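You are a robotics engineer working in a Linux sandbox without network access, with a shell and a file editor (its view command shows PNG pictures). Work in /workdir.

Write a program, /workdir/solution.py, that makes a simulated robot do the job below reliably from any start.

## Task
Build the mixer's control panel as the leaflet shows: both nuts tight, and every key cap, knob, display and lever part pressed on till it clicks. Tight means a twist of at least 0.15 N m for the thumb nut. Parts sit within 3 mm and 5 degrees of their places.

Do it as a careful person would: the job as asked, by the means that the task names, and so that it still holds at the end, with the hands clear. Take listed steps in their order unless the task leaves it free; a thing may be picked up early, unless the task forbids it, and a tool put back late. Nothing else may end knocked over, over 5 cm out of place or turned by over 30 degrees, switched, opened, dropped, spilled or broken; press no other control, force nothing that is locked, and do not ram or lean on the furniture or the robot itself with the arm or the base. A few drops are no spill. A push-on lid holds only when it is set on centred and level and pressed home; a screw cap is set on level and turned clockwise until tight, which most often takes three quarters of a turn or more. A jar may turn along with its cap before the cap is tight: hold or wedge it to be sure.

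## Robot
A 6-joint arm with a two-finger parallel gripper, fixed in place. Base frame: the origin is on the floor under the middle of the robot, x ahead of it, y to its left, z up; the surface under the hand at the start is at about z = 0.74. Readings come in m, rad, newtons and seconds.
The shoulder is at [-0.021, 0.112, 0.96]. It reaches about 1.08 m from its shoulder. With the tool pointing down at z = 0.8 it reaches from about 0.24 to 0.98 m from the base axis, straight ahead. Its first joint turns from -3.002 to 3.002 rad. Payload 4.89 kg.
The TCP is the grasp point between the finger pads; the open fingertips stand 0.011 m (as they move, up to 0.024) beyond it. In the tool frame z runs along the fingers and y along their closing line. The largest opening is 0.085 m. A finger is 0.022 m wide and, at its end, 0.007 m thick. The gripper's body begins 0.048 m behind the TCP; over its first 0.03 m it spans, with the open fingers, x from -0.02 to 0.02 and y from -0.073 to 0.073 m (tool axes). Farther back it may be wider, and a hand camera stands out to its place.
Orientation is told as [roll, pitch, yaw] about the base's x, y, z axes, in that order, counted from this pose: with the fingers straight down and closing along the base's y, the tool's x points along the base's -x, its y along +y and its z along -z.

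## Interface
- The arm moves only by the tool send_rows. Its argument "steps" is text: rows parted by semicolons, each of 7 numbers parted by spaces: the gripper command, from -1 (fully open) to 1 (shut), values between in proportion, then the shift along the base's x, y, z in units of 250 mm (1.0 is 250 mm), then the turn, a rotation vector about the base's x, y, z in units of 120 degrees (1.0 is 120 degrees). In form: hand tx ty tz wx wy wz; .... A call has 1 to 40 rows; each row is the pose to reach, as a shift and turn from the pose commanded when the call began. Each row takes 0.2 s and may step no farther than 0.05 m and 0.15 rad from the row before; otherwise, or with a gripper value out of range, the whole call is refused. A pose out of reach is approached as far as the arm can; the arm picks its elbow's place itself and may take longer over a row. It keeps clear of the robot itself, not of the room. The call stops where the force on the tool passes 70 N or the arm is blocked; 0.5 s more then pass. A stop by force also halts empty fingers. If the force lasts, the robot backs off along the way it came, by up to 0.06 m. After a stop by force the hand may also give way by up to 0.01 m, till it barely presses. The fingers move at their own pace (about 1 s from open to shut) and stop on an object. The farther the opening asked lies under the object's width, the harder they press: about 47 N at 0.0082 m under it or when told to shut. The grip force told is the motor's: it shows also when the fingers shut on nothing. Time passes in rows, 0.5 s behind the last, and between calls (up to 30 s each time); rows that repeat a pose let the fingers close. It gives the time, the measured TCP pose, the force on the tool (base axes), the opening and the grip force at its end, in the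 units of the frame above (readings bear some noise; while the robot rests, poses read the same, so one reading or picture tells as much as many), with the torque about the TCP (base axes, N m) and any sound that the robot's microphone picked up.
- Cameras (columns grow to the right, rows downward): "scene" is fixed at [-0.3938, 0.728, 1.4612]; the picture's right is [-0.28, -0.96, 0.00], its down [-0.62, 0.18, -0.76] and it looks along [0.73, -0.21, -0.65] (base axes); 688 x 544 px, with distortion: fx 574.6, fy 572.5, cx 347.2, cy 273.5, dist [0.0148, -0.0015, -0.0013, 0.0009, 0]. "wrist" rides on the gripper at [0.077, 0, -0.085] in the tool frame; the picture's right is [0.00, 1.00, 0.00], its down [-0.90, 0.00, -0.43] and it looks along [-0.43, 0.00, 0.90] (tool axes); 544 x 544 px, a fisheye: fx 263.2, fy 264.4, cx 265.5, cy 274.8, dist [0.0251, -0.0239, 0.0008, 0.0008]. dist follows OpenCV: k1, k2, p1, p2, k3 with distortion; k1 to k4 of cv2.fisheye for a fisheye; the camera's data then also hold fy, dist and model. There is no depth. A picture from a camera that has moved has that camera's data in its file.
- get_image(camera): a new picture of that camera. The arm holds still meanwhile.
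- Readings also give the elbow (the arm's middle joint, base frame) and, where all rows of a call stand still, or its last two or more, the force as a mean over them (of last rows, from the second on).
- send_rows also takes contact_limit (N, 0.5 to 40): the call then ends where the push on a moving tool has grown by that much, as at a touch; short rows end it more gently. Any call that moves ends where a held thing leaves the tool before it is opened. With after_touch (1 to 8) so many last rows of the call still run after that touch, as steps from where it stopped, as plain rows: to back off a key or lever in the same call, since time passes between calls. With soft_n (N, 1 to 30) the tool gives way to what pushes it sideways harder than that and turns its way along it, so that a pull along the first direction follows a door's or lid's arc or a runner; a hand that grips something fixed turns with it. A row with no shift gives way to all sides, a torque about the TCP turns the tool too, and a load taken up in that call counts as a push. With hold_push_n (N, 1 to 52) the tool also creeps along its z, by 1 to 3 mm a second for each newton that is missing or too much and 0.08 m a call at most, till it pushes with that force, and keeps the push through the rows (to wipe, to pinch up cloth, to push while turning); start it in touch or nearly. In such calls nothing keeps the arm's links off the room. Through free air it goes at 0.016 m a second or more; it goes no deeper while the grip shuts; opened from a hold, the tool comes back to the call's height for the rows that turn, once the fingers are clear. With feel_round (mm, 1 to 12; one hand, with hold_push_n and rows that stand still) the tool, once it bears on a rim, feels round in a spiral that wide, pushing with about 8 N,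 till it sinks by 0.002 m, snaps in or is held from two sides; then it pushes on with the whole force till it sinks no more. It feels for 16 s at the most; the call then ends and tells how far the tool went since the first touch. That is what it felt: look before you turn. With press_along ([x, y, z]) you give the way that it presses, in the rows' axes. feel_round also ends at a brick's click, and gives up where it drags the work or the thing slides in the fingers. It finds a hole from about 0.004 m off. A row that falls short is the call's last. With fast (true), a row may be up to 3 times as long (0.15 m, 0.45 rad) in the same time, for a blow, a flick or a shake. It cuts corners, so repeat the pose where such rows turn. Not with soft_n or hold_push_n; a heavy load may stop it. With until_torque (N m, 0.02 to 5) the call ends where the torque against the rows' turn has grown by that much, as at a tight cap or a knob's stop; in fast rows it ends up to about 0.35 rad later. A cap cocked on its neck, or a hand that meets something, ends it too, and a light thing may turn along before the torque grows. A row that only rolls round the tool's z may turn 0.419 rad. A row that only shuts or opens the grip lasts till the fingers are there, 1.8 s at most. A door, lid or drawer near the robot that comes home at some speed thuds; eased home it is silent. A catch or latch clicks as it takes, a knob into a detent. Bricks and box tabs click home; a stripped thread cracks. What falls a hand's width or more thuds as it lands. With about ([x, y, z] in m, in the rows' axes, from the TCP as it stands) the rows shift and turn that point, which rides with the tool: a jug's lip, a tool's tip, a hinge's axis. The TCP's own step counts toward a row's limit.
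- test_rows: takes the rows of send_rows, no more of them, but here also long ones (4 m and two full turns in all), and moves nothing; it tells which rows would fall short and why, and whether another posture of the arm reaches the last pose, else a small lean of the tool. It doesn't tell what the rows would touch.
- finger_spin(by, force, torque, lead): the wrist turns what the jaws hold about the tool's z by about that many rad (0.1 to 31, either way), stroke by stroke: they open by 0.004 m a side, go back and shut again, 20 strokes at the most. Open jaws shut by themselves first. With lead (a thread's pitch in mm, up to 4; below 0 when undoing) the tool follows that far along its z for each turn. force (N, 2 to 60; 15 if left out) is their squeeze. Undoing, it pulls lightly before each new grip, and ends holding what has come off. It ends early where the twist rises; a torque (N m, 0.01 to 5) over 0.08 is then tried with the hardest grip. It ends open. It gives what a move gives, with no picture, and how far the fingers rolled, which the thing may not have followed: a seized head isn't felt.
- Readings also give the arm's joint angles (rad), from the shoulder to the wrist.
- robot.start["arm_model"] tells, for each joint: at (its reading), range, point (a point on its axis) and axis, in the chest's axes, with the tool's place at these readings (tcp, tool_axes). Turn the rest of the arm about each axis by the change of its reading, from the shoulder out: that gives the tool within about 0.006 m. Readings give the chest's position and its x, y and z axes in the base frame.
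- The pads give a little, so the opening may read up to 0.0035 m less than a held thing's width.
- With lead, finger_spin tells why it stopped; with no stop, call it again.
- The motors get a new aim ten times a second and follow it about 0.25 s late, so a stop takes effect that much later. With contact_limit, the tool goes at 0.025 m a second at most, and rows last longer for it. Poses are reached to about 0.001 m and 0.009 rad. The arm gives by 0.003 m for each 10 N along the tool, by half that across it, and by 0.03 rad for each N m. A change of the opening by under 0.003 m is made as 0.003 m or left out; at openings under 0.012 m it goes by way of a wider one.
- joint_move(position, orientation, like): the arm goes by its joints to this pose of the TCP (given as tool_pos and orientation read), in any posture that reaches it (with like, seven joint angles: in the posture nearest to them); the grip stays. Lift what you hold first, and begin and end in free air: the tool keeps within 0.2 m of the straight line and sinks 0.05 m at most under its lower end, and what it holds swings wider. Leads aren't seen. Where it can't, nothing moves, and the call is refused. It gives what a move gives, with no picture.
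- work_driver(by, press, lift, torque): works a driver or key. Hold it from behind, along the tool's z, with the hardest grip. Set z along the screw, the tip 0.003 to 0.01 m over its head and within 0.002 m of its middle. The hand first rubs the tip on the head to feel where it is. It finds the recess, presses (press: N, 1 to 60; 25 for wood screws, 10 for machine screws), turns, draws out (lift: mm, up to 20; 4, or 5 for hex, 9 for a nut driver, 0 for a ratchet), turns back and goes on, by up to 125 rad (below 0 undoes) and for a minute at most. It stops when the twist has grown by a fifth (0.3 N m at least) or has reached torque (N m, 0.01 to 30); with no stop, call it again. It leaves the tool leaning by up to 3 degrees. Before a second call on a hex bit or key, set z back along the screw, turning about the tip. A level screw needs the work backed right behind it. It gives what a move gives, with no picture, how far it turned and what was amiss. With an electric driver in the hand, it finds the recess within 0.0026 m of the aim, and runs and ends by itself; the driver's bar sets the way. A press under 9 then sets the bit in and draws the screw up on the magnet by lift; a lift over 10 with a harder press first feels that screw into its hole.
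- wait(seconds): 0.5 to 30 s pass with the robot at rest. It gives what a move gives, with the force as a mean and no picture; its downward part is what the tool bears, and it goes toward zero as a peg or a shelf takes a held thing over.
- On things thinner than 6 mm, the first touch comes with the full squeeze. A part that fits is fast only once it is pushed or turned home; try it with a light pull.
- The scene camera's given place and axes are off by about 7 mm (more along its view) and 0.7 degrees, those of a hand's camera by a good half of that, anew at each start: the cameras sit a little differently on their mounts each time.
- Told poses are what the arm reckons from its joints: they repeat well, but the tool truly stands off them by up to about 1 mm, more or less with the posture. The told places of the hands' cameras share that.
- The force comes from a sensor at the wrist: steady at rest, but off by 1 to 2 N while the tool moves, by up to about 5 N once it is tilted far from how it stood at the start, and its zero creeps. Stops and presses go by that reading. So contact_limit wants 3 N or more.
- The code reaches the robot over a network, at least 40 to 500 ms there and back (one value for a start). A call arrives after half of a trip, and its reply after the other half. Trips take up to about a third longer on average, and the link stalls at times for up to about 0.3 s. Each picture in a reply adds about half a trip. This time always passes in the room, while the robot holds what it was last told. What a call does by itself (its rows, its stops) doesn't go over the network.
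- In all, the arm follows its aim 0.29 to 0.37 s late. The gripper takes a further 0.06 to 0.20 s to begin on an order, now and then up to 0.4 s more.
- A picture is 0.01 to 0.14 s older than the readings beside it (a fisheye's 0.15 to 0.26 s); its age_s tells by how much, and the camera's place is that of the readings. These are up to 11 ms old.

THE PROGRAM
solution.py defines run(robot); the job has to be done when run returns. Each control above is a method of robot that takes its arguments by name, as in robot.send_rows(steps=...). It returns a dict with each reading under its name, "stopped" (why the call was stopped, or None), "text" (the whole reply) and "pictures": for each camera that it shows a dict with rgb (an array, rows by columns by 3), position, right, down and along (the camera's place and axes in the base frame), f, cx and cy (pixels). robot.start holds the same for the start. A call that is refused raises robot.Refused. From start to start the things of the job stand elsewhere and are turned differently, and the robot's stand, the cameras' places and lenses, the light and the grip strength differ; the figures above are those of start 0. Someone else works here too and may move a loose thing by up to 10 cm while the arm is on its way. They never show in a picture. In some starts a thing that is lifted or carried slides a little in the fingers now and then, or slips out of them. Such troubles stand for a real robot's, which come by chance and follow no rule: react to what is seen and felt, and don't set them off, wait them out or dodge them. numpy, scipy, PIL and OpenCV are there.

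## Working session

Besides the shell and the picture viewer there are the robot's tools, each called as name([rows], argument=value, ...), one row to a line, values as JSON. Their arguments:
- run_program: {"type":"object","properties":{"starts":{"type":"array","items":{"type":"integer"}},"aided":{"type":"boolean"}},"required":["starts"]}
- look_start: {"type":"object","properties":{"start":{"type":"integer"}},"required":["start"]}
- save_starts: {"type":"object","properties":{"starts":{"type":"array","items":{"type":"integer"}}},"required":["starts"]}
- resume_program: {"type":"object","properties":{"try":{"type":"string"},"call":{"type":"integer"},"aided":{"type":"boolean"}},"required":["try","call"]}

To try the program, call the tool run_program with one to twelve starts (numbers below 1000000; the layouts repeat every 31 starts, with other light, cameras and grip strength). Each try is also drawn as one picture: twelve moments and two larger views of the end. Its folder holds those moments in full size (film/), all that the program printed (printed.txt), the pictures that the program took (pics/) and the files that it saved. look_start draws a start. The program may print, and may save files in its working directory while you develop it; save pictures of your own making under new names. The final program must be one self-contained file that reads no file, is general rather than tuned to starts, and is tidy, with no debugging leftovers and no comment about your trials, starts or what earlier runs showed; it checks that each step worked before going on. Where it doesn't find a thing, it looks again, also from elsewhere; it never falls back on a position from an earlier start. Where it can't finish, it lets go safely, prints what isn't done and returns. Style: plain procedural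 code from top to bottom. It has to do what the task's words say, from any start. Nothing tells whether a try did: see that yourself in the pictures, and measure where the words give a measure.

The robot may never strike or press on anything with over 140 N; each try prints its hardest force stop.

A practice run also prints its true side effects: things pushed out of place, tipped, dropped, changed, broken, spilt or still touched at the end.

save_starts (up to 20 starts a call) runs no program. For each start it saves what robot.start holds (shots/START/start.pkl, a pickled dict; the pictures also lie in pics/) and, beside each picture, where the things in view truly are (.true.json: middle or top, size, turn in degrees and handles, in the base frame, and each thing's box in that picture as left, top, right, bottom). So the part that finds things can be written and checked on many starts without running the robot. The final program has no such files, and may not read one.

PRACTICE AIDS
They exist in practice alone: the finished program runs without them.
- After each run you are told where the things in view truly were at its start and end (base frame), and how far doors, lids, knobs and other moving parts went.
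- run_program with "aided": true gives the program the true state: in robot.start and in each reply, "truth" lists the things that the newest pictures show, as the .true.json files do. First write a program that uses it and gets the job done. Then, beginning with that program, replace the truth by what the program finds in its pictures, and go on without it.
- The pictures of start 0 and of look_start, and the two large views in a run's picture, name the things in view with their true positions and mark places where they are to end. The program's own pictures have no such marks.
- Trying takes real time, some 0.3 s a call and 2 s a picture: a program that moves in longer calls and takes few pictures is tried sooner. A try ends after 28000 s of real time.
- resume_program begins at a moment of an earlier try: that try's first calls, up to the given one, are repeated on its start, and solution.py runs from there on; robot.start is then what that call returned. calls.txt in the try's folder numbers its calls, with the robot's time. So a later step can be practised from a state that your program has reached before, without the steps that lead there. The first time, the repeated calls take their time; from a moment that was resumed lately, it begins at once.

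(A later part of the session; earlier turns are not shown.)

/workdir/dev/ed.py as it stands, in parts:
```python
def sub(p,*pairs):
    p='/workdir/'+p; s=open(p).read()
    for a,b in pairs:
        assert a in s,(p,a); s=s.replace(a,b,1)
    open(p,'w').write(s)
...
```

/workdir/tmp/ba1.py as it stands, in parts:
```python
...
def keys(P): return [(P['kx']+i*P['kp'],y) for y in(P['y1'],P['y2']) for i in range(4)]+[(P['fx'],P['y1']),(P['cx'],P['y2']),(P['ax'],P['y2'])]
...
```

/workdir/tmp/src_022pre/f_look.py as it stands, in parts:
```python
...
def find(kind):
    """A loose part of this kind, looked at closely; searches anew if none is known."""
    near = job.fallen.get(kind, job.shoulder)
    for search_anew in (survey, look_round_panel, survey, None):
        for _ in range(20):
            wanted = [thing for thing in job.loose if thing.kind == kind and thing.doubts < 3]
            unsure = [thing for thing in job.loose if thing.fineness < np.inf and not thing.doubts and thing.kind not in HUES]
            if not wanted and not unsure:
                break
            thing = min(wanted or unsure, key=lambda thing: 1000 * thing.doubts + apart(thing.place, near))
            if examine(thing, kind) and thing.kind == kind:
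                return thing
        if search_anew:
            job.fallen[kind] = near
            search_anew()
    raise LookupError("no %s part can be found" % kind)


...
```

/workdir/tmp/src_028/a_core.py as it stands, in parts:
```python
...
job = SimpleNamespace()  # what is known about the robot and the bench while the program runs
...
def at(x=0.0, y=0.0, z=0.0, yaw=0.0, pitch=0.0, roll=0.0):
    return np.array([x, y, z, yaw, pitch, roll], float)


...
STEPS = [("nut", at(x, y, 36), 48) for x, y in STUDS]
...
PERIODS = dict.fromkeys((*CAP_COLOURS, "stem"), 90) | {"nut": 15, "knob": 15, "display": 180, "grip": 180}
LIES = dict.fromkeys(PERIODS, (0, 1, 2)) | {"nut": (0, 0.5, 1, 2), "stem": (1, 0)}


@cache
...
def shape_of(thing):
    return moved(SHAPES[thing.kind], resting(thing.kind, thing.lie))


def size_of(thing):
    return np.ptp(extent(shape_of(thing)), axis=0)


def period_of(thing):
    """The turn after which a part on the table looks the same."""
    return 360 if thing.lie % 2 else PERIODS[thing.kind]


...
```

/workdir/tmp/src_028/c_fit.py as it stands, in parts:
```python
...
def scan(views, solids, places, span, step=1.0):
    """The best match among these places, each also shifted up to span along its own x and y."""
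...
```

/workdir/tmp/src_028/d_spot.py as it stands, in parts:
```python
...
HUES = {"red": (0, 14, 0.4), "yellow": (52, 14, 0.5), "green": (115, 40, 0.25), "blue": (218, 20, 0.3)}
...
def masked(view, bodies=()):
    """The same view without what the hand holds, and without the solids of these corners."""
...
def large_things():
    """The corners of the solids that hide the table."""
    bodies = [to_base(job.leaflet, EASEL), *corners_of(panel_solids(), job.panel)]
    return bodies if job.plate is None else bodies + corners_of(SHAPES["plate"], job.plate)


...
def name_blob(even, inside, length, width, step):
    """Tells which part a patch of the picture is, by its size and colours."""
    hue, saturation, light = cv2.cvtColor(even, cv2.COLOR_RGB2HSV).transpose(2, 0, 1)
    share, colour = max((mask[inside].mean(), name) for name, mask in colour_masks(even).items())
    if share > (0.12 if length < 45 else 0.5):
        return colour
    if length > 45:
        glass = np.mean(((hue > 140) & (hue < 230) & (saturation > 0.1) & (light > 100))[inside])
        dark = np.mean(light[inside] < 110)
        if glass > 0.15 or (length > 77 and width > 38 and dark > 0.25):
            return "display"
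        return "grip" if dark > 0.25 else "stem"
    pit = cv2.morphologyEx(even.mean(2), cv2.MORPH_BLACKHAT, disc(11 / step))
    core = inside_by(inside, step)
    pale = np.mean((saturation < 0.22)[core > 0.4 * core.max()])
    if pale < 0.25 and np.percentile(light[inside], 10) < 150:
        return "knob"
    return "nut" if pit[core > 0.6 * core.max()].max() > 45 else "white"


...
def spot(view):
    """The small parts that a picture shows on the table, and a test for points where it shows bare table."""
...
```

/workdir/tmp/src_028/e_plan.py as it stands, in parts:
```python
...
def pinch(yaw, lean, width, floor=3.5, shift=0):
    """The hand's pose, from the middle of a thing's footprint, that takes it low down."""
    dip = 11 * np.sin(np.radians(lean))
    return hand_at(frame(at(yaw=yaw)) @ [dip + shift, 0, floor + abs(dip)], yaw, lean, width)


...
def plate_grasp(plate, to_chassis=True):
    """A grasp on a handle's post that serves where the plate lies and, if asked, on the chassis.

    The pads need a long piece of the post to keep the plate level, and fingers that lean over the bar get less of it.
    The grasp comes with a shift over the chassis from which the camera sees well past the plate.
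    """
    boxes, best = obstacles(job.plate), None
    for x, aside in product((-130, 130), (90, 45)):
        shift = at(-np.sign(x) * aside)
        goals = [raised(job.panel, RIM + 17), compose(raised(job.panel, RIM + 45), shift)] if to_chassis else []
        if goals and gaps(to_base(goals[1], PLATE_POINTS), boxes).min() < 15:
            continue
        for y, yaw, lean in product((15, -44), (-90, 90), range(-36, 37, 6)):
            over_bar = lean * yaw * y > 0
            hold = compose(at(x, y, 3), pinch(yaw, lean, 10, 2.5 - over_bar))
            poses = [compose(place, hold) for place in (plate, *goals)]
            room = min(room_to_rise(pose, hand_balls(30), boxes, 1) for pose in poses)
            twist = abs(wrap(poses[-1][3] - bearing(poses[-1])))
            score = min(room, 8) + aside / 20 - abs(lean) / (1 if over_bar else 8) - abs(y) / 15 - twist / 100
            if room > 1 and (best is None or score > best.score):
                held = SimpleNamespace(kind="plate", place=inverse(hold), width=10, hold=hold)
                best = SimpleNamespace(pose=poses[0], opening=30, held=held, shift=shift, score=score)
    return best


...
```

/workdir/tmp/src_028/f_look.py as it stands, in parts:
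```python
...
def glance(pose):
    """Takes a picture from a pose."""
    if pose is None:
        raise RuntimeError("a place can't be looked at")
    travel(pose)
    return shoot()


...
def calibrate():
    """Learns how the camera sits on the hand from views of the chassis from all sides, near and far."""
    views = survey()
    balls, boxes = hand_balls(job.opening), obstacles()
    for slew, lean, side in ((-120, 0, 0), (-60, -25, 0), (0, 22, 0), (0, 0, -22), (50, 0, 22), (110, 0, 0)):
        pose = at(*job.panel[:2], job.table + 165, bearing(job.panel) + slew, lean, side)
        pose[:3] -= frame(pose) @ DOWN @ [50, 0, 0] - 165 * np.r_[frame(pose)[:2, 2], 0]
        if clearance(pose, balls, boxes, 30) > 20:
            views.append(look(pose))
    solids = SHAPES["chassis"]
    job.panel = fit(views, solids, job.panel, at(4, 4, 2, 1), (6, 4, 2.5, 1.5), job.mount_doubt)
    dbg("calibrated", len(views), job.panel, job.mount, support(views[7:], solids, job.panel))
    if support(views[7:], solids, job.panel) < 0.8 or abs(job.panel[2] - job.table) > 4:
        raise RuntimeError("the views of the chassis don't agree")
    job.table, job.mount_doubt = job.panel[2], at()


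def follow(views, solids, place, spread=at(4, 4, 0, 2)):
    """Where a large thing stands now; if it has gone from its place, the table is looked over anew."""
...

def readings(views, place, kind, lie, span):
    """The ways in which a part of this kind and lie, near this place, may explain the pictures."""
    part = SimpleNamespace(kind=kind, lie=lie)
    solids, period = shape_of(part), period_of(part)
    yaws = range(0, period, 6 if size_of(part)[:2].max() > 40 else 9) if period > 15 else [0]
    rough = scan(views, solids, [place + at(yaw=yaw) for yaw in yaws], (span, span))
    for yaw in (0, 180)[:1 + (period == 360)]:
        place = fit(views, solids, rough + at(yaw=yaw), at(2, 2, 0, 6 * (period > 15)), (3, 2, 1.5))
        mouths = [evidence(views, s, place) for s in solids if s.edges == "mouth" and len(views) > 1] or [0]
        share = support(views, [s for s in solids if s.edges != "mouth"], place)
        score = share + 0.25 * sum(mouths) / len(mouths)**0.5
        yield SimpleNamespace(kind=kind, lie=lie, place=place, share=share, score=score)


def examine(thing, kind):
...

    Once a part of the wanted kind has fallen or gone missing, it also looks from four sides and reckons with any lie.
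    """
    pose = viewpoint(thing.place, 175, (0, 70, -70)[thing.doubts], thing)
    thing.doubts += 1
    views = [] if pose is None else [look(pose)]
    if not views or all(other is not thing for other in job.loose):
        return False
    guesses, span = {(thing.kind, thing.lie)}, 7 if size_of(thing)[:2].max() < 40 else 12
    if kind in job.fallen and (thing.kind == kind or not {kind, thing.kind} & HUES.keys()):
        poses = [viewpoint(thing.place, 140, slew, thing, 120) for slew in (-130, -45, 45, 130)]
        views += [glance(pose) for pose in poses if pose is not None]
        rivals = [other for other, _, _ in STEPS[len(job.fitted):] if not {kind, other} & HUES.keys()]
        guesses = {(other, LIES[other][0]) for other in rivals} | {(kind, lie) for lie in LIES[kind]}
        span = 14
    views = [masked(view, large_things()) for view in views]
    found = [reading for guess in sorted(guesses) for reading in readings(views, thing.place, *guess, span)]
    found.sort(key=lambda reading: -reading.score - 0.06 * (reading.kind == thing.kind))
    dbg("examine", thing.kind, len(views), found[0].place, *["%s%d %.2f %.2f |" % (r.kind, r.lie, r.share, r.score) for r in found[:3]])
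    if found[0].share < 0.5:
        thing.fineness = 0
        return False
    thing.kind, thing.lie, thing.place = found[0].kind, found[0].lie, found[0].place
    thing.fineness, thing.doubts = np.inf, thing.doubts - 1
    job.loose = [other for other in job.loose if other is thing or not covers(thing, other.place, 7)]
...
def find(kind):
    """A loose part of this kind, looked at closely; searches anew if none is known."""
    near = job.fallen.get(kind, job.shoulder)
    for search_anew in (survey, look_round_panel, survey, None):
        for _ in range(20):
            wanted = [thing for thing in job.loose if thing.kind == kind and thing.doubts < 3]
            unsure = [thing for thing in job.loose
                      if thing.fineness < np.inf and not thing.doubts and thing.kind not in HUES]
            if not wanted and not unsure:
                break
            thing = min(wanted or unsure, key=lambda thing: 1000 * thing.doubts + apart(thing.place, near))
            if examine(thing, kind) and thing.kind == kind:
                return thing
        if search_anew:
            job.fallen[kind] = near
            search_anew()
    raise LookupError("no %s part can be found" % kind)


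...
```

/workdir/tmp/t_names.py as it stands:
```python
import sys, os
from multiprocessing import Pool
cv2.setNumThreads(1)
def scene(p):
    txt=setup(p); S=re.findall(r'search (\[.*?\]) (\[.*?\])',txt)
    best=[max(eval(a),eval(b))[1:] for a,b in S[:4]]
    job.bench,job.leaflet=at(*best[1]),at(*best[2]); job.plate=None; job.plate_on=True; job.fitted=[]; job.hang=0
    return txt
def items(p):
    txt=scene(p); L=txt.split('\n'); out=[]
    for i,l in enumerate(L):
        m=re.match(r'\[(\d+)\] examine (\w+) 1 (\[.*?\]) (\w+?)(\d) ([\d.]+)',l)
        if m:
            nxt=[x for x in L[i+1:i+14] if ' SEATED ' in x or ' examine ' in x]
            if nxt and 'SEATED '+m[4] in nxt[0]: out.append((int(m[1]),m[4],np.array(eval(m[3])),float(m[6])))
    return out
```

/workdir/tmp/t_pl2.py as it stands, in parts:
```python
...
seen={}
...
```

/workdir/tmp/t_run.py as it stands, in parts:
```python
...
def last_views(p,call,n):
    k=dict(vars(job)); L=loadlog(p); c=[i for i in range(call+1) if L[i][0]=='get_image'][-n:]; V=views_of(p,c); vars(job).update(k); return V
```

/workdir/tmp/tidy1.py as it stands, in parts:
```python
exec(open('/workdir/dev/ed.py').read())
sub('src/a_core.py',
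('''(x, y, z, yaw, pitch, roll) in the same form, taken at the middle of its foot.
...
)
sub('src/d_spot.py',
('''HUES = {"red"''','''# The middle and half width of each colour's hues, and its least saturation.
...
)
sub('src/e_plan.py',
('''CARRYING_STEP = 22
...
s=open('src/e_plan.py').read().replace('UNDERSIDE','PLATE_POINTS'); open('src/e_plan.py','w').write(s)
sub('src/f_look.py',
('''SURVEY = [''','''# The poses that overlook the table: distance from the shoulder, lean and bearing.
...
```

```bash
cd /workdir; python3 - <<'E'
exec(open('/workdir/dev/ed.py').read())
sub('src/a_core.py',
('''LIES = dict.fromkeys(PERIODS, (0, 1, 2)) | {"nut": (0, 0.5, 1, 2), "stem": (1, 0)}
''','''LIES = dict.fromkeys(PERIODS, (0, 1, 2)) | {"nut": (0, 0.5, 1, 2), "stem": (1, 0)}
LOOKALIKES = {"yellow": "knob", "knob": "yellow", "white": "nut", "nut": "white"}  # told apart by shape alone
'''))
sub('src/d_spot.py',
('''    if share > (0.12 if length < 45 else 0.5):
        return colour
''','''    dark = np.mean(light[inside] < 110)
    if share > (0.12 if length < 45 else 0.5):
        return "knob" if colour == "yellow" and dark > 0.1 else colour
'''),
('''        dark = np.mean(light[inside] < 110)
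        if glass''','''        if glass'''))
sub('src/e_plan.py',("pinch(yaw, lean, 10, 2.5 - over_bar)","pinch(yaw, lean, 10, 5 - over_bar)"))
sub('src/f_look.py',
('''    job.table, job.mount_doubt = job.panel[2], at()
''','''    job.table, job.mount_doubt = job.panel[2], at()
    for place in (job.bench, job.leaflet, job.plate, *(thing.place for thing in job.loose)):
        place[2] = job.table
'''),
('''def readings(views, place, kind, lie, span):
    """The ways in which a part of this kind and lie, near this place, may explain the pictures."""
    part = SimpleNamespace(kind=kind, lie=lie)
    solids, period = shape_of(part), period_of(part)
    yaws = range(0, period, 6 if size_of(part)[:2].max() > 40 else 9) if period > 15 else [0]
    rough = scan(views, solids, [place + at(yaw=yaw) for yaw in yaws], (span, span))
''','''def mistakable(kind, other):
    """Whether a part of one kind, lying anyhow, may be taken for the other at a glance."""
    return other in (kind, LOOKALIKES.get(kind)) or not {kind, other} & HUES.keys()


def readings(views, place, kind, lie):
    """The ways in which a part of this kind and lie, near this place, may explain the pictures.

    With views from all round, the place may be anywhere on the part, since only a piece of it may have been seen.
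    """
    part = SimpleNamespace(kind=kind, lie=lie)
    solids, period, size = shape_of(part), period_of(part), size_of(part)[:2]
    yaws = range(0, period, 6 if size.max() > 40 else 9) if period > 15 else [0]
    span = np.maximum(size / 2, 14) if len(views) > 1 else [12 if size.max() > 40 else 7] * 2
    rough = scan(views, solids, [place + at(yaw=yaw) for yaw in yaws], span)
'''),
('''    guesses, span = {(thing.kind, thing.lie)}, 7 if size_of(thing)[:2].max() < 40 else 12
    if kind in job.fallen and (thing.kind == kind or not {kind, thing.kind} & HUES.keys()):
''','''    left = {other for other, _, _ in STEPS[len(job.fitted):]}
    guesses = {(thing.kind, thing.lie)} | {(other, 0) for other in left if other == LOOKALIKES.get(thing.kind)}
    if kind in job.fallen and mistakable(kind, thing.kind):
'''),
('''        rivals = [other for other, _, _ in STEPS[len(job.fitted):] if not {kind, other} & HUES.keys()]
        guesses = {(other, LIES[other][0]) for other in rivals} | {(kind, lie) for lie in LIES[kind]}
        span = 14
''','''        guesses = {(other, LIES[other][0]) for other in left if mistakable(kind, other)}
        guesses |= {(kind, lie) for lie in LIES[kind]}
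'''),
("readings(views, thing.place, *guess, span)","readings(views, thing.place, *guess)"),
('''            unsure = [thing for thing in job.loose
                      if thing.fineness < np.inf and not thing.doubts and thing.kind not in HUES]
''','''            unsure = [thing for thing in job.loose if thing.fineness < np.inf and not thing.doubts
                      and (thing.kind not in HUES or mistakable(kind, thing.kind))]
'''))
E
(cat tmp/t_run.py tmp/t_names.py; cat <<'E'
p='runs/028_start104'; scene(p); job.panel=at(556.31, 554.7, 739.49, -57.05)
G=[('knob',0),('knob',1),('knob',2),('display',0),('stem',1),('grip',0)]
for call,pl in ((596,(614,321)),(606,(654,285)),(606,(672,279)),(684,(592,270)),(716,(625,355)),(753,(541,303)),(1267,(613,305)),(1046,(538,308))):
    t0=time.time()
    V=[masked(v,large_things()) for v in last_views(p,call,5)]
    F=sorted([r for g in G for r in readings(V,at(*pl,job.table),*g)],key=lambda r:-r.score)
    print(call,pl,F[0].place[:4].round(),["%s%d %.2f %.2f"%(r.kind,r.lie,r.share,r.score) for r in F[:3]],round(time.time()-t0,1))
for call in (521,523,576,743):
    v=last_views(p,call,1)[0]; print([(t.kind,*t.place[:2].round()) for t in spot(v)[0]])
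E
) | dev/o.sh; python3 tmp/t_pl2.py 2>&1 | tail -3; head -5 tmp/t_pl2.py
```

```text
596 (614, 321) [ 622.  335.  739. -109.] ['stem1 0.69 0.94', 'grip0 0.52 0.52', 'stem1 0.50 0.44'] 5.8
606 (654, 285) [683. 273. 739. 148.] ['grip0 0.76 0.76', 'stem1 0.45 0.70', 'knob1 0.60 0.48'] 5.5
606 (672, 279) [683. 273. 739. 148.] ['grip0 0.75 0.75', 'stem1 0.46 0.58', 'knob1 0.62 0.51'] 5.4
684 (592, 270) [563. 289. 739. 150.] ['display0 0.95 0.95', 'stem1 0.47 0.36', 'grip0 0.34 0.34'] 5.0
716 (625, 355) [ 622.  335.  739. -108.] ['stem1 0.67 0.92', 'knob1 0.41 0.53', 'knob0 0.45 0.45'] 5.0
753 (541, 303) [563. 289. 739. 150.] ['display0 0.98 0.98', 'stem1 0.53 0.42', 'grip0 0.39 0.39'] 5.1
1267 (613, 305) [ 620.  331.  739. -109.] ['stem1 0.55 0.80', 'stem1 0.48 0.61', 'grip0 0.49 0.49'] 6.2
1046 (538, 308) [563. 289. 739. 150.] ['display0 0.98 0.98', 'stem1 0.53 0.44', 'stem1 0.48 0.35'] 5.1
[('knob', np.float64(130.0), np.float64(752.0))]
[('knob', np.float64(502.0), np.float64(794.0))]
[('knob', np.float64(502.0), np.float64(793.0))]
[('knob', np.float64(502.0), np.float64(793.0))]
    P=[at(*s[1:]) for s in S]
       ^^
NameError: name 'at' is not defined. Did you mean: 'st'?
import glob,re
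def plate_case2(panel,plate,leaflet):
    job.sounds=''; job.shoulder=np.array([60.,0,960]); job.table=740.; job.held=None; job.plate_on=False; job.loose=[]; job.fitted=[]; job.opening=job.width=30
    job.panel,job.plate=panel,plate; job.leaflet=leaflet
    g=globals()
```

```bash
cd /workdir; python3 - <<'E'
exec(open('/workdir/dev/ed.py').read())
sub('src/f_look.py',("score = share + 0.25 * sum(mouths) / len(mouths)**0.5","score = share * (1 + 0.32 * sum(mouths) / len(mouths)**0.5)"))
E
cat tmp/t_pl2.py | timeout 550 dev/o.sh 2>&1 | cut -c1-150 | tail -34; cat src/*.py dev/rec.py > solution.py; cp -r src tmp/src_029
```

```text
31 []
0 ok [130, 15, 90, 0] 90 | 1 ok [130, 15, 90, 0] 90 | 2 ok [130, -44, 90, 0] 90 | 3 ok [130, 15, 90, 0] 90 | 4 ok [130, 15, 90, 0] 90 | 5 ok [130, 15,
```

run_program(starts=[104,91,96,300,301,302,303,304,305,306,307,308])

```text
start 104: the program ran to its end; ended at 1384 s after 542 calls; force stops 0; side effects: none; picture: runs/029_start104/film.png
truly, at the start (base frame, m): panel chassis middle [0.555, 0.547, 0.764], turned -53.0 degrees; face plate middle [0.34, 0.915, 0.756], turned 144.0 degrees; thumb nut middle [0.458, 0.37, 0.748], turned 128.0 degrees; thumb nut middle [0.798, 0.243, 0.748], turned 64.0 degrees; red key cap middle [0.318, 0.63, 0.747], turned -84.0 degrees; red key cap middle [0.263, 0.679, 0.747], turned 28.0 degrees; red key cap middle [0.296, 0.577, 0.747], turned -152.0 degrees; red key cap middle [0.389, 0.659, 0.747], turned -26.0 degrees; green key cap middle [0.746, 0.226, 0.747], turned -170.0 degrees; green key cap middle [0.948, 0.56, 0.747], turned -9.0 degrees; green key cap middle [0.703, 0.649, 0.747], turned 85.0 degrees; green key cap middle [0.39, 0.48, 0.747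], turned -167.0 degrees; white key cap middle [0.752, 0.481, 0.747], turned -83.0 degrees; yellow key cap middle [0.762, 0.589, 0.747], turned 91.0 degrees; blue key cap middle [0.61, 0.676, 0.747], turned 106.0 degrees; audio knob middle [0.502, 0.793, 0.749], turned -149.0 degrees
truly, at the end (base frame, m): panel chassis middle [0.555, 0.547, 0.764], turned -52.0 degrees; face plate middle [0.556, 0.548, 0.789], turned -52.0 degrees; thumb nut middle [0.536, 0.668, 0.784], turned -167.0 degrees; thumb nut middle [0.667, 0.497, 0.784], turned -14.0 degrees; red key cap middle [0.508, 0.595, 0.785], turned -53.0 degrees; red key cap middle [0.525, 0.573, 0.785], turned 128.0 degrees; red key cap middle [0.491, 0.618, 0.785], turned -52.0 degrees; red key cap middle [0.542, 0.551, 0.785], turned -52.0 degrees; green key cap middle [0.473, 0.569, 0.785], turned -53.0 degrees; green key cap middle [0.508, 0.524, 0.785], turned 127.0 degrees; green key cap middle [0.49, 0.546, 0.785], turned 127.0 degrees; green key cap middle [0.456, 0.591, 0.785], turned -53.0 degrees; white key cap middle [0.53, 0.495, 0.785], turned -142.0 degrees; yellow key cap middle [0.548, 0.471, 0.785], turned 38.0 degrees; blue key cap middle [0.574, 0.51, 0.785], turned 37.0 degrees; audio knob middle [0.632, 0.523, 0.786], turned 103.0 degrees
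calls 543 real s 2336 in calls 2189

start 91: the program ran to its end; ended at 1284 s after 476 calls; force stops 0; side effects: none; picture: runs/029_start91/film.png
truly, at the start (base frame, m): panel chassis middle [0.454, 0.567, 0.764], turned 58.0 degrees; face plate middle [0.277, 0.773, 0.756], turned -45.0 degrees; thumb nut middle [0.724, 0.418, 0.748], turned 79.0 degrees; thumb nut middle [0.404, 0.359, 0.748], turned 113.0 degrees; red key cap middle [0.169, 0.541, 0.747], turned -51.0 degrees; red key cap middle [0.281, 0.435, 0.747], turned 99.0 degrees; red key cap middle [0.165, 0.594, 0.747], turned -42.0 degrees; red key cap middle [0.227, 0.574, 0.747], turned -88.0 degrees; green key cap middle [0.425, 0.296, 0.747], turned -44.0 degrees; green key cap middle [0.765, 0.166, 0.747], turned -99.0 degrees; green key cap middle [0.653, 0.099, 0.747], turned 0.0 degrees; green key cap middle [0.639, 0.206, 0.747], turned 5.0 degrees; white key cap middle [0.808, 0.387, 0.747], turned -104.0 degrees; yellow key cap middle [0.484, 0.312, 0.747], turned 93.0 degrees; blue key cap middle [0.564, 0.359, 0.747], turned 21.0 degrees; audio knob middle [0.182, 0.659, 0.749], turned -25.0 degrees
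truly, at the end (base frame, m): panel chassis middle [0.453, 0.566, 0.764], turned 59.0 degrees; face plate middle [0.454, 0.567, 0.789], turned 58.0 degrees; thumb nut middle [0.46, 0.689, 0.784], turned 95.0 degrees; thumb nut middle [0.347, 0.504, 0.784], turned 113.0 degrees; red key cap middle [0.425, 0.505, 0.785], turned -32.0 degrees; red key cap middle [0.41, 0.481, 0.785], turned 58.0 degrees; red key cap middle [0.454, 0.553, 0.785], turned -32.0 degrees; red key cap middle [0.44, 0.529, 0.785], turned -121.0 degrees; green key cap middle [0.448, 0.458, 0.785], turned -32.0 degrees; green key cap middle [0.492, 0.53, 0.785], turned -31.0 degrees; green key cap middle [0.462, 0.482, 0.785], turned 58.0 degrees; green key cap middle [0.477, 0.506, 0.785], turned 58.0 degrees; white key cap middle [0.511, 0.561, 0.785], turned -32.0 degrees; yellow key cap middle [0.527, 0.587, 0.785], turned 149.0 degrees; blue key cap middle [0.481, 0.597, 0.785], turned 58.0 degrees; audio knob middle [0.448, 0.646, 0.786], turned -45.0 degrees
calls 477 real s 2129 in calls 2007

start 96: the program ran to its end; ended at 1396 s after 511 calls; force stops 0; side effects: none; picture: runs/029_start96/film.png
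truly, at the start (base frame, m): panel chassis middle [0.479, 0.522, 0.764], turned 36.0 degrees; face plate middle [0.347, 0.955, 0.756], turned -152.0 degrees; thumb nut middle [0.439, 0.724, 0.748], turned 154.0 degrees; thumb nut middle [0.739, 0.362, 0.748], turned -176.0 degrees; red key cap middle [0.335, 0.727, 0.747], turned -32.0 degrees; red key cap middle [0.107, 0.727, 0.747], turned -109.0 degrees; red key cap middle [0.513, 0.764, 0.747], turned 119.0 degrees; red key cap middle [0.254, 0.757, 0.747], turned 106.0 degrees; green key cap middle [0.689, 0.604, 0.747], turned -144.0 degrees; green key cap middle [0.732, 0.3, 0.747], turned 108.0 degrees; green key cap middle [0.938, 0.374, 0.747], turned 174.0 degrees; green key cap middle [0.763, 0.585, 0.747], turned 117.0 degrees; white key cap middle [0.799, 0.535, 0.747], turned -80.0 degrees; yellow key cap middle [0.652, 0.448, 0.747], turned 135.0 degrees; blue key cap middle [0.67, 0.528, 0.747], turned 92.0 degrees; audio knob middle [0.349, 0.638, 0.749], turned -79.0 degrees
truly, at the end (base frame, m): panel chassis middle [0.477, 0.527, 0.764], turned 38.0 degrees; face plate middle [0.477, 0.527, 0.789], turned 38.0 degrees; thumb nut middle [0.525, 0.639, 0.784], turned -11.0 degrees; thumb nut middle [0.356, 0.505, 0.784], turned 43.0 degrees; red key cap middle [0.429, 0.479, 0.785], turned -52.0 degrees; red key cap middle [0.407, 0.461, 0.785], turned -142.0 degrees; red key cap middle [0.473, 0.513, 0.785], turned 129.0 degrees; red key cap middle [0.451, 0.496, 0.785], turned 38.0 degrees; green key cap middle [0.456, 0.444, 0.785], turned -141.0 degrees; green key cap middle [0.434, 0.427, 0.785], turned 128.0 degrees; green key cap middle [0.5, 0.479, 0.785], turned -141.0 degrees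; green key cap middle [0.478, 0.462, 0.785], turned 128.0 degrees; white key cap middle [0.529, 0.502, 0.785], turned -52.0 degrees; yellow key cap middle [0.553, 0.52, 0.785], turned 128.0 degrees; blue key cap middle [0.514, 0.546, 0.785], turned 128.0 degrees; audio knob middle [0.473, 0.582, 0.786], turned -103.0 degrees
calls 512 real s 2346 in calls 2216

start 300: the program ran to its end; ended at 1346 s after 494 calls; force stops 0; side effects: none; picture: runs/029_start300/film.png
truly, at the start (base frame, m): panel chassis middle [0.522, 0.595, 0.764], turned 121.0 degrees; face plate middle [0.241, 0.878, 0.756], turned 69.0 degrees; thumb nut middle [0.329, 0.552, 0.748], turned 126.0 degrees; thumb nut middle [0.868, 0.371, 0.748], turned 165.0 degrees; red key cap middle [0.074, 0.75, 0.747], turned 171.0 degrees; red key cap middle [0.319, 0.709, 0.747], turned -176.0 degrees; red key cap middle [0.201, 0.588, 0.747], turned 163.0 degrees; red key cap middle [0.231, 0.549, 0.747], turned -44.0 degrees; green key cap middle [0.704, 0.33, 0.747], turned 3.0 degrees; green key cap middle [0.596, 0.383, 0.747], turned 6.0 degrees; green key cap middle [0.503, 0.27, 0.747], turned -125.0 degrees; green key cap middle [0.714, 0.484, 0.747], turned -109.0 degrees; white key cap middle [0.445, 0.469, 0.747], turned -45.0 degrees; yellow key cap middle [0.381, 0.379, 0.747], turned -60.0 degrees; blue key cap middle [0.7, 0.415, 0.747], turned 29.0 degrees; audio knob middle [0.302, 0.587, 0.749], turned 104.0 degrees
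truly, at the end (base frame, m): panel chassis middle [0.522, 0.595, 0.764], turned 120.0 degrees; face plate middle [0.523, 0.595, 0.789], turned 121.0 degrees; thumb nut middle [0.527, 0.473, 0.784], turned 155.0 degrees; thumb nut middle [0.417, 0.659, 0.784], turned 42.0 degrees; red key cap middle [0.549, 0.566, 0.785], turned -150.0 degrees; red key cap middle [0.534, 0.59, 0.785], turned -150.0 degrees; red key cap middle [0.563, 0.541, 0.785], turned -150.0 degrees; red key cap middle [0.577, 0.517, 0.785], turned 30.0 degrees; green key cap middle [0.587, 0.588, 0.785], turned 120.0 degrees; green key cap middle [0.601, 0.564, 0.785], turned 120.0 degrees; green key cap middle [0.615, 0.54, 0.785], turned -59.0 degrees; green key cap middle [0.572, 0.612, 0.785], turned -59.0 degrees; white key cap middle [0.554, 0.644, 0.785], turned 31.0 degrees; yellow key cap middle [0.539, 0.67, 0.785], turned 30.0 degrees; blue key cap middle [0.508, 0.635, 0.785], turned 120.0 degrees; audio knob middle [0.466, 0.599, 0.786], turned 148.0 degrees
calls 495 real s 2169 in calls 2030

start 301: the program ran to its end; ended at 1662 s after 648 calls; force stops 0; side effects: none; picture: runs/029_start301/film.png
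truly, at the start (base frame, m): panel chassis middle [0.501, 0.588, 0.764], turned -138.0 degrees; face plate middle [0.181, 0.934, 0.756], turned 60.0 degrees; thumb nut middle [0.484, 0.79, 0.748], turned 53.0 degrees; thumb nut middle [0.31, 0.525, 0.748], turned -87.0 degrees; red key cap middle [0.308, 0.709, 0.747], turned -36.0 degrees; red key cap middle [0.319, 0.773, 0.747], turned 125.0 degrees; red key cap middle [0.252, 0.68, 0.747], turned -86.0 degrees; red key cap middle [0.132, 0.704, 0.747], turned 157.0 degrees; green key cap middle [0.735, 0.5, 0.747], turned 0.0 degrees; green key cap middle [0.726, 0.574, 0.747], turned -141.0 degrees; green key cap middle [0.615, 0.742, 0.747], turned -49.0 degrees; green key cap middle [0.732, 0.411, 0.747], turned 111.0 degrees; white key cap middle [0.834, 0.349, 0.747], turned 30.0 degrees; yellow key cap middle [0.505, 0.396, 0.747], turned 171.0 degrees; blue key cap middle [0.687, 0.602, 0.747], turned -92.0 degrees; audio knob middle [0.337, 0.491, 0.749], turned -141.0 degrees
truly, at the end (base frame, m): panel chassis middle [0.5, 0.587, 0.764], turned -138.0 degrees; face plate middle [0.5, 0.588, 0.789], turned -138.0 degrees; thumb nut middle [0.458, 0.472, 0.784], turned -156.0 degrees; thumb nut middle [0.619, 0.616, 0.784], turned 169.0 degrees; red key cap middle [0.545, 0.638, 0.785], turned -49.0 degrees; red key cap middle [0.503, 0.6, 0.785], turned 132.0 degrees; red key cap middle [0.565, 0.656, 0.785], turned -138.0 degrees; red key cap middle [0.524, 0.619, 0.785], turned 42.0 degrees; green key cap middle [0.515, 0.671, 0.785], turned 42.0 degrees; green key cap middle [0.494, 0.652, 0.785], turned -138.0 degrees; green key cap middle [0.473, 0.633, 0.785], turned -138.0 degrees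; green key cap middle [0.536, 0.689, 0.785], turned 131.0 degrees; white key cap middle [0.446, 0.609, 0.785], turned 42.0 degrees; yellow key cap middle [0.423, 0.589, 0.785], turned 131.0 degrees; blue key cap middle [0.464, 0.566, 0.785], turned -48.0 degrees; audio knob middle [0.507, 0.531, 0.786], turned -160.0 degrees
calls 649 real s 2602 in calls 2437

start 302: the program ran to its end; ended at 1363 s after 477 calls; force stops 0; side effects: none; picture: runs/029_start302/film.png
truly, at the start (base frame, m): panel chassis middle [0.534, 0.545, 0.764], turned -37.0 degrees; face plate middle [0.251, 0.859, 0.756], turned -61.0 degrees; thumb nut middle [0.486, 0.387, 0.748], turned 25.0 degrees; thumb nut middle [0.635, 0.218, 0.748], turned 77.0 degrees; red key cap middle [0.167, 0.644, 0.747], turned -5.0 degrees; red key cap middle [0.299, 0.457, 0.747], turned 19.0 degrees; red key cap middle [0.401, 0.439, 0.747], turned -69.0 degrees; red key cap middle [0.204, 0.598, 0.747], turned 76.0 degrees; green key cap middle [0.636, 0.637, 0.747], turned 146.0 degrees; green key cap middle [0.511, 0.319, 0.747], turned -143.0 degrees; green key cap middle [0.686, 0.279, 0.747], turned 167.0 degrees; green key cap middle [0.848, 0.567, 0.747], turned -87.0 degrees; white key cap middle [0.307, 0.519, 0.747], turned -163.0 degrees; yellow key cap middle [0.768, 0.365, 0.747], turned 28.0 degrees; blue key cap middle [0.691, 0.361, 0.747], turned -83.0 degrees; audio knob middle [0.53, 0.356, 0.749], turned 51.0 degrees
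truly, at the end (base frame, m): panel chassis middle [0.534, 0.546, 0.764], turned -37.0 degrees; face plate middle [0.534, 0.545, 0.789], turned -36.0 degrees; thumb nut middle [0.483, 0.657, 0.784], turned -76.0 degrees; thumb nut middle [0.656, 0.527, 0.784], turned 14.0 degrees; red key cap middle [0.521, 0.546, 0.785], turned -127.0 degrees; red key cap middle [0.454, 0.596, 0.785], turned -37.0 degrees; red key cap middle [0.476, 0.579, 0.785], turned -127.0 degrees; red key cap middle [0.498, 0.563, 0.785], turned -37.0 degrees; green key cap middle [0.472, 0.527, 0.785], turned 53.0 degrees; green key cap middle [0.427, 0.561, 0.785], turned 143.0 degrees; green key cap middle [0.45, 0.544, 0.785], turned 143.0 degrees; green key cap middle [0.495, 0.511, 0.785], turned -127.0 degrees; white key cap middle [0.524, 0.488, 0.785], turned 143.0 degrees; yellow key cap middle [0.548, 0.47, 0.785], turned -37.0 degrees; blue key cap middle [0.563, 0.515, 0.785], turned -127.0 degrees; audio knob middle [0.615, 0.543, 0.786], turned -15.0 degrees
calls 478 real s 2252 in calls 2113

start 303: the program ran to its end; ended at 1284 s after 470 calls; force stops 0; side effects: none; picture: runs/029_start303/film.png
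truly, at the start (base frame, m): panel chassis middle [0.531, 0.529, 0.764], turned -42.0 degrees; face plate middle [0.28, 0.841, 0.756], turned -58.0 degrees; thumb nut middle [0.422, 0.418, 0.748], turned -141.0 degrees; thumb nut middle [0.692, 0.381, 0.748], turned 162.0 degrees; red key cap middle [0.151, 0.758, 0.747], turned -127.0 degrees; red key cap middle [0.227, 0.65, 0.747], turned 149.0 degrees; red key cap middle [0.355, 0.601, 0.747], turned 130.0 degrees; red key cap middle [0.103, 0.814, 0.747], turned -71.0 degrees; green key cap middle [0.691, 0.122, 0.747], turned -164.0 degrees; green key cap middle [0.657, 0.581, 0.747], turned -44.0 degrees; green key cap middle [0.5, 0.342, 0.747], turned -28.0 degrees; green key cap middle [0.594, 0.7, 0.747], turned 164.0 degrees; white key cap middle [0.59, 0.329, 0.747], turned 85.0 degrees; yellow key cap middle [0.586, 0.272, 0.747], turned -31.0 degrees; blue key cap middle [0.496, 0.396, 0.747], turned 151.0 degrees; audio knob middle [0.383, 0.631, 0.749], turned -91.0 degrees
truly, at the end (base frame, m): panel chassis middle [0.531, 0.529, 0.764], turned -42.0 degrees; face plate middle [0.531, 0.529, 0.789], turned -42.0 degrees; thumb nut middle [0.49, 0.645, 0.784], turned 114.0 degrees; thumb nut middle [0.65, 0.5, 0.784], turned 67.0 degrees; red key cap middle [0.517, 0.531, 0.785], turned 138.0 degrees; red key cap middle [0.476, 0.568, 0.785], turned 48.0 degrees; red key cap middle [0.455, 0.587, 0.785], turned -42.0 degrees; red key cap middle [0.496, 0.549, 0.785], turned 139.0 degrees; green key cap middle [0.446, 0.536, 0.785], turned 138.0 degrees; green key cap middle [0.467, 0.517, 0.785], turned -132.0 degrees; green key cap middle [0.425, 0.554, 0.785], turned -132.0 degrees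; green key cap middle [0.488, 0.498, 0.785], turned 48.0 degrees; white key cap middle [0.515, 0.473, 0.785], turned 48.0 degrees; yellow key cap middle [0.537, 0.453, 0.785], turned -132.0 degrees; blue key cap middle [0.556, 0.496, 0.785], turned 48.0 degrees; audio knob middle [0.585, 0.542, 0.786], turned 113.0 degrees
calls 471 real s 2129 in calls 2005

start 304: the program ran to its end; ended at 1244 s after 487 calls; force stops 0; side effects: none; picture: runs/029_start304/film.png
truly, at the start (base frame, m): panel chassis middle [0.548, 0.514, 0.764], turned 129.0 degrees; face plate middle [0.343, 0.802, 0.756], turned -42.0 degrees; thumb nut middle [0.763, 0.509, 0.748], turned 140.0 degrees; thumb nut middle [0.927, 0.543, 0.748], turned 137.0 degrees; red key cap middle [0.226, 0.629, 0.747], turned -103.0 degrees; red key cap middle [0.154, 0.735, 0.747], turned 156.0 degrees; red key cap middle [0.233, 0.715, 0.747], turned 142.0 degrees; red key cap middle [0.662, 0.619, 0.747], turned 140.0 degrees; green key cap middle [0.722, 0.281, 0.747], turned -136.0 degrees; green key cap middle [0.765, 0.319, 0.747], turned -179.0 degrees; green key cap middle [0.603, 0.652, 0.747], turned 154.0 degrees; green key cap middle [0.546, 0.758, 0.747], turned -123.0 degrees; white key cap middle [0.641, 0.341, 0.747], turned 140.0 degrees; yellow key cap middle [0.832, 0.523, 0.747], turned 4.0 degrees; blue key cap middle [0.679, 0.378, 0.747], turned -92.0 degrees; audio knob middle [0.354, 0.474, 0.749], turned 73.0 degrees
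truly, at the end (base frame, m): panel chassis middle [0.548, 0.514, 0.764], turned 129.0 degrees; face plate middle [0.548, 0.513, 0.789], turned 129.0 degrees; thumb nut middle [0.57, 0.393, 0.784], turned -11.0 degrees; thumb nut middle [0.435, 0.562, 0.784], turned -131.0 degrees; red key cap middle [0.613, 0.445, 0.785], turned 128.0 degrees; red key cap middle [0.578, 0.488, 0.785], turned 39.0 degrees; red key cap middle [0.596, 0.467, 0.785], turned 38.0 degrees; red key cap middle [0.561, 0.51, 0.785], turned 39.0 degrees; green key cap middle [0.648, 0.472, 0.785], turned 129.0 degrees; green key cap middle [0.63, 0.494, 0.785], turned 128.0 degrees; green key cap middle [0.613, 0.516, 0.785], turned 38.0 degrees; green key cap middle [0.595, 0.538, 0.785], turned 128.0 degrees; white key cap middle [0.572, 0.567, 0.785], turned 39.0 degrees; yellow key cap middle [0.554, 0.59, 0.785], turned 129.0 degrees; blue key cap middle [0.528, 0.551, 0.785], turned -51.0 degrees; audio knob middle [0.492, 0.51, 0.786], turned 150.0 degrees
calls 488 real s 2083 in calls 1950

start 305: the program ran to its end; ended at 1377 s after 503 calls; force stops 0; side effects: none; picture: runs/029_start305/film.png
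truly, at the start (base frame, m): panel chassis middle [0.619, 0.561, 0.764], turned -151.0 degrees; face plate middle [0.418, 0.858, 0.756], turned -43.0 degrees; thumb nut middle [0.93, 0.434, 0.748], turned -38.0 degrees; thumb nut middle [0.839, 0.262, 0.748], turned 92.0 degrees; red key cap middle [0.343, 0.55, 0.747], turned -97.0 degrees; red key cap middle [0.469, 0.436, 0.747], turned -122.0 degrees; red key cap middle [0.326, 0.724, 0.747], turned 125.0 degrees; red key cap middle [0.382, 0.639, 0.747], turned -86.0 degrees; green key cap middle [0.812, 0.516, 0.747], turned -62.0 degrees; green key cap middle [0.792, 0.655, 0.747], turned -87.0 degrees; green key cap middle [0.642, 0.371, 0.747], turned -163.0 degrees; green key cap middle [0.768, 0.437, 0.747], turned -39.0 degrees; white key cap middle [0.854, 0.21, 0.747], turned 43.0 degrees; yellow key cap middle [0.607, 0.325, 0.747], turned 2.0 degrees; blue key cap middle [1.024, 0.379, 0.747], turned 175.0 degrees; audio knob middle [0.541, 0.365, 0.749], turned -1.0 degrees
truly, at the end (base frame, m): panel chassis middle [0.619, 0.56, 0.764], turned -151.0 degrees; face plate middle [0.618, 0.56, 0.789], turned -151.0 degrees; thumb nut middle [0.552, 0.457, 0.784], turned -49.0 degrees; thumb nut middle [0.741, 0.562, 0.784], turned 91.0 degrees; red key cap middle [0.673, 0.6, 0.785], turned -152.0 degrees; red key cap middle [0.698, 0.613, 0.785], turned -151.0 degrees; red key cap middle [0.624, 0.573, 0.785], turned 119.0 degrees; red key cap middle [0.649, 0.586, 0.785], turned -151.0 degrees; green key cap middle [0.628, 0.625, 0.785], turned -62.0 degrees; green key cap middle [0.603, 0.611, 0.785], turned 29.0 degrees; green key cap middle [0.677, 0.652, 0.785], turned -152.0 degrees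; green key cap middle [0.652, 0.638, 0.785], turned 29.0 degrees; white key cap middle [0.571, 0.593, 0.785], turned 29.0 degrees; yellow key cap middle [0.545, 0.579, 0.785], turned 29.0 degrees; blue key cap middle [0.579, 0.547, 0.785], turned -151.0 degrees; audio knob middle [0.613, 0.504, 0.786], turned -1.0 degrees
calls 504 real s 2359 in calls 2219

start 306: the program ran to its end; ended at 1394 s after 516 calls; force stops 0; side effects: none; picture: runs/029_start306/film.png
truly, at the start (base frame, m): panel chassis middle [0.584, 0.623, 0.764], turned -42.0 degrees; face plate middle [0.369, 0.854, 0.756], turned -45.0 degrees; thumb nut middle [0.652, 0.332, 0.748], turned 96.0 degrees; thumb nut middle [0.594, 0.44, 0.748], turned -112.0 degrees; red key cap middle [0.212, 0.805, 0.747], turned 14.0 degrees; red key cap middle [0.373, 0.606, 0.747], turned -175.0 degrees; red key cap middle [0.615, 0.803, 0.747], turned 74.0 degrees; red key cap middle [0.205, 0.73, 0.747], turned 121.0 degrees; green key cap middle [0.851, 0.588, 0.747], turned 166.0 degrees; green key cap middle [0.809, 0.476, 0.747], turned -75.0 degrees; green key cap middle [0.766, 0.515, 0.747], turned -42.0 degrees; green key cap middle [0.72, 0.253, 0.747], turned 150.0 degrees; white key cap middle [0.532, 0.465, 0.747], turned 119.0 degrees; yellow key cap middle [0.978, 0.509, 0.747], turned 73.0 degrees; blue key cap middle [0.776, 0.569, 0.747], turned 16.0 degrees; audio knob middle [0.385, 0.655, 0.749], turned -30.0 degrees
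truly, at the end (base frame, m): panel chassis middle [0.584, 0.623, 0.764], turned -42.0 degrees; face plate middle [0.585, 0.623, 0.789], turned -42.0 degrees; thumb nut middle [0.544, 0.739, 0.784], turned 9.0 degrees; thumb nut middle [0.703, 0.593, 0.784], turned 157.0 degrees; red key cap middle [0.55, 0.643, 0.785], turned -132.0 degrees; red key cap middle [0.509, 0.681, 0.785], turned 47.0 degrees; red key cap middle [0.571, 0.625, 0.785], turned -43.0 degrees; red key cap middle [0.529, 0.662, 0.785], turned -42.0 degrees; green key cap middle [0.541, 0.592, 0.785], turned 48.0 degrees; green key cap middle [0.52, 0.611, 0.785], turned -132.0 degrees; green key cap middle [0.5, 0.63, 0.785], turned -132.0 degrees; green key cap middle [0.479, 0.649, 0.785], turned 48.0 degrees; white key cap middle [0.569, 0.567, 0.785], turned 48.0 degrees; yellow key cap middle [0.591, 0.547, 0.785], turned -42.0 degrees; blue key cap middle [0.609, 0.59, 0.785], turned -42.0 degrees; audio knob middle [0.639, 0.636, 0.786], turned -132.0 degrees
calls 517 real s 2260 in calls 2131

start 307: the program ran to its end; ended at 1276 s after 467 calls; force stops 0; side effects: none; picture: runs/029_start307/film.png
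truly, at the start (base frame, m): panel chassis middle [0.636, 0.396, 0.764], turned -45.0 degrees; face plate middle [0.436, 0.71, 0.756], turned -129.0 degrees; thumb nut middle [0.833, 0.266, 0.748], turned -87.0 degrees; thumb nut middle [0.69, 0.181, 0.748], turned -147.0 degrees; red key cap middle [0.399, 0.472, 0.747], turned 42.0 degrees; red key cap middle [0.338, 0.548, 0.747], turned 180.0 degrees; red key cap middle [0.256, 0.632, 0.747], turned 9.0 degrees; red key cap middle [0.481, 0.554, 0.747], turned 54.0 degrees; green key cap middle [0.878, 0.138, 0.747], turned -9.0 degrees; green key cap middle [0.897, 0.325, 0.747], turned -36.0 degrees; green key cap middle [0.852, 0.196, 0.747], turned 48.0 degrees; green key cap middle [0.511, 0.298, 0.747], turned 29.0 degrees; white key cap middle [0.604, 0.229, 0.747], turned 95.0 degrees; yellow key cap middle [0.817, 0.081, 0.747], turned -2.0 degrees; blue key cap middle [1.045, 0.191, 0.747], turned 126.0 degrees; audio knob middle [0.732, 0.23, 0.749], turned 116.0 degrees
truly, at the end (base frame, m): panel chassis middle [0.636, 0.396, 0.764], turned -45.0 degrees; face plate middle [0.637, 0.395, 0.789], turned -45.0 degrees; thumb nut middle [0.754, 0.361, 0.784], turned -173.0 degrees; thumb nut middle [0.601, 0.514, 0.784], turned 133.0 degrees; red key cap middle [0.564, 0.458, 0.785], turned -45.0 degrees; red key cap middle [0.583, 0.438, 0.785], turned 45.0 degrees; red key cap middle [0.603, 0.418, 0.785], turned -135.0 degrees; red key cap middle [0.623, 0.398, 0.785], turned -45.0 degrees; green key cap middle [0.572, 0.387, 0.785], turned -45.0 degrees; green key cap middle [0.592, 0.367, 0.785], turned -135.0 degrees; green key cap middle [0.552, 0.407, 0.785], turned -45.0 degrees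; green key cap middle [0.532, 0.427, 0.785], turned -45.0 degrees; white key cap middle [0.618, 0.341, 0.785], turned 45.0 degrees; yellow key cap middle [0.639, 0.32, 0.785], turned -45.0 degrees; blue key cap middle [0.66, 0.362, 0.785], turned 45.0 degrees; audio knob middle [0.692, 0.406, 0.786], turned 86.0 degrees
calls 468 real s 2260 in calls 2124

start 308: the program ran to its end; ended at 1182 s after 452 calls; force stops 0; side effects: none; picture: runs/029_start308/film.png
truly, at the start (base frame, m): panel chassis middle [0.454, 0.567, 0.764], turned 58.0 degrees; face plate middle [0.277, 0.773, 0.756], turned -45.0 degrees; thumb nut middle [0.724, 0.418, 0.748], turned 79.0 degrees; thumb nut middle [0.404, 0.359, 0.748], turned 113.0 degrees; red key cap middle [0.169, 0.541, 0.747], turned -51.0 degrees; red key cap middle [0.281, 0.435, 0.747], turned 99.0 degrees; red key cap middle [0.165, 0.594, 0.747], turned -42.0 degrees; red key cap middle [0.227, 0.574, 0.747], turned -88.0 degrees; green key cap middle [0.425, 0.296, 0.747], turned -44.0 degrees; green key cap middle [0.765, 0.166, 0.747], turned -99.0 degrees; green key cap middle [0.653, 0.099, 0.747], turned 0.0 degrees; green key cap middle [0.639, 0.206, 0.747], turned 5.0 degrees; white key cap middle [0.808, 0.387, 0.747], turned -104.0 degrees; yellow key cap middle [0.484, 0.312, 0.747], turned 93.0 degrees; blue key cap middle [0.564, 0.359, 0.747], turned 21.0 degrees; audio knob middle [0.182, 0.659, 0.749], turned -25.0 degrees
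truly, at the end (base frame, m): panel chassis middle [0.454, 0.567, 0.764], turned 58.0 degrees; face plate middle [0.454, 0.567, 0.789], turned 58.0 degrees; thumb nut middle [0.462, 0.689, 0.784], turned 82.0 degrees; thumb nut middle [0.347, 0.505, 0.784], turned -45.0 degrees; red key cap middle [0.425, 0.505, 0.785], turned -32.0 degrees; red key cap middle [0.41, 0.482, 0.785], turned 58.0 degrees; red key cap middle [0.455, 0.553, 0.785], turned -32.0 degrees; red key cap middle [0.44, 0.529, 0.785], turned -122.0 degrees; green key cap middle [0.448, 0.458, 0.785], turned -32.0 degrees; green key cap middle [0.492, 0.53, 0.785], turned -32.0 degrees; green key cap middle [0.462, 0.482, 0.785], turned 59.0 degrees; green key cap middle [0.477, 0.506, 0.785], turned 59.0 degrees; white key cap middle [0.512, 0.561, 0.785], turned -31.0 degrees; yellow key cap middle [0.528, 0.587, 0.785], turned 148.0 degrees; blue key cap middle [0.482, 0.597, 0.785], turned 59.0 degrees; audio knob middle [0.45, 0.647, 0.786], turned -53.0 degrees
calls 453 real s 1971 in calls 1839
```

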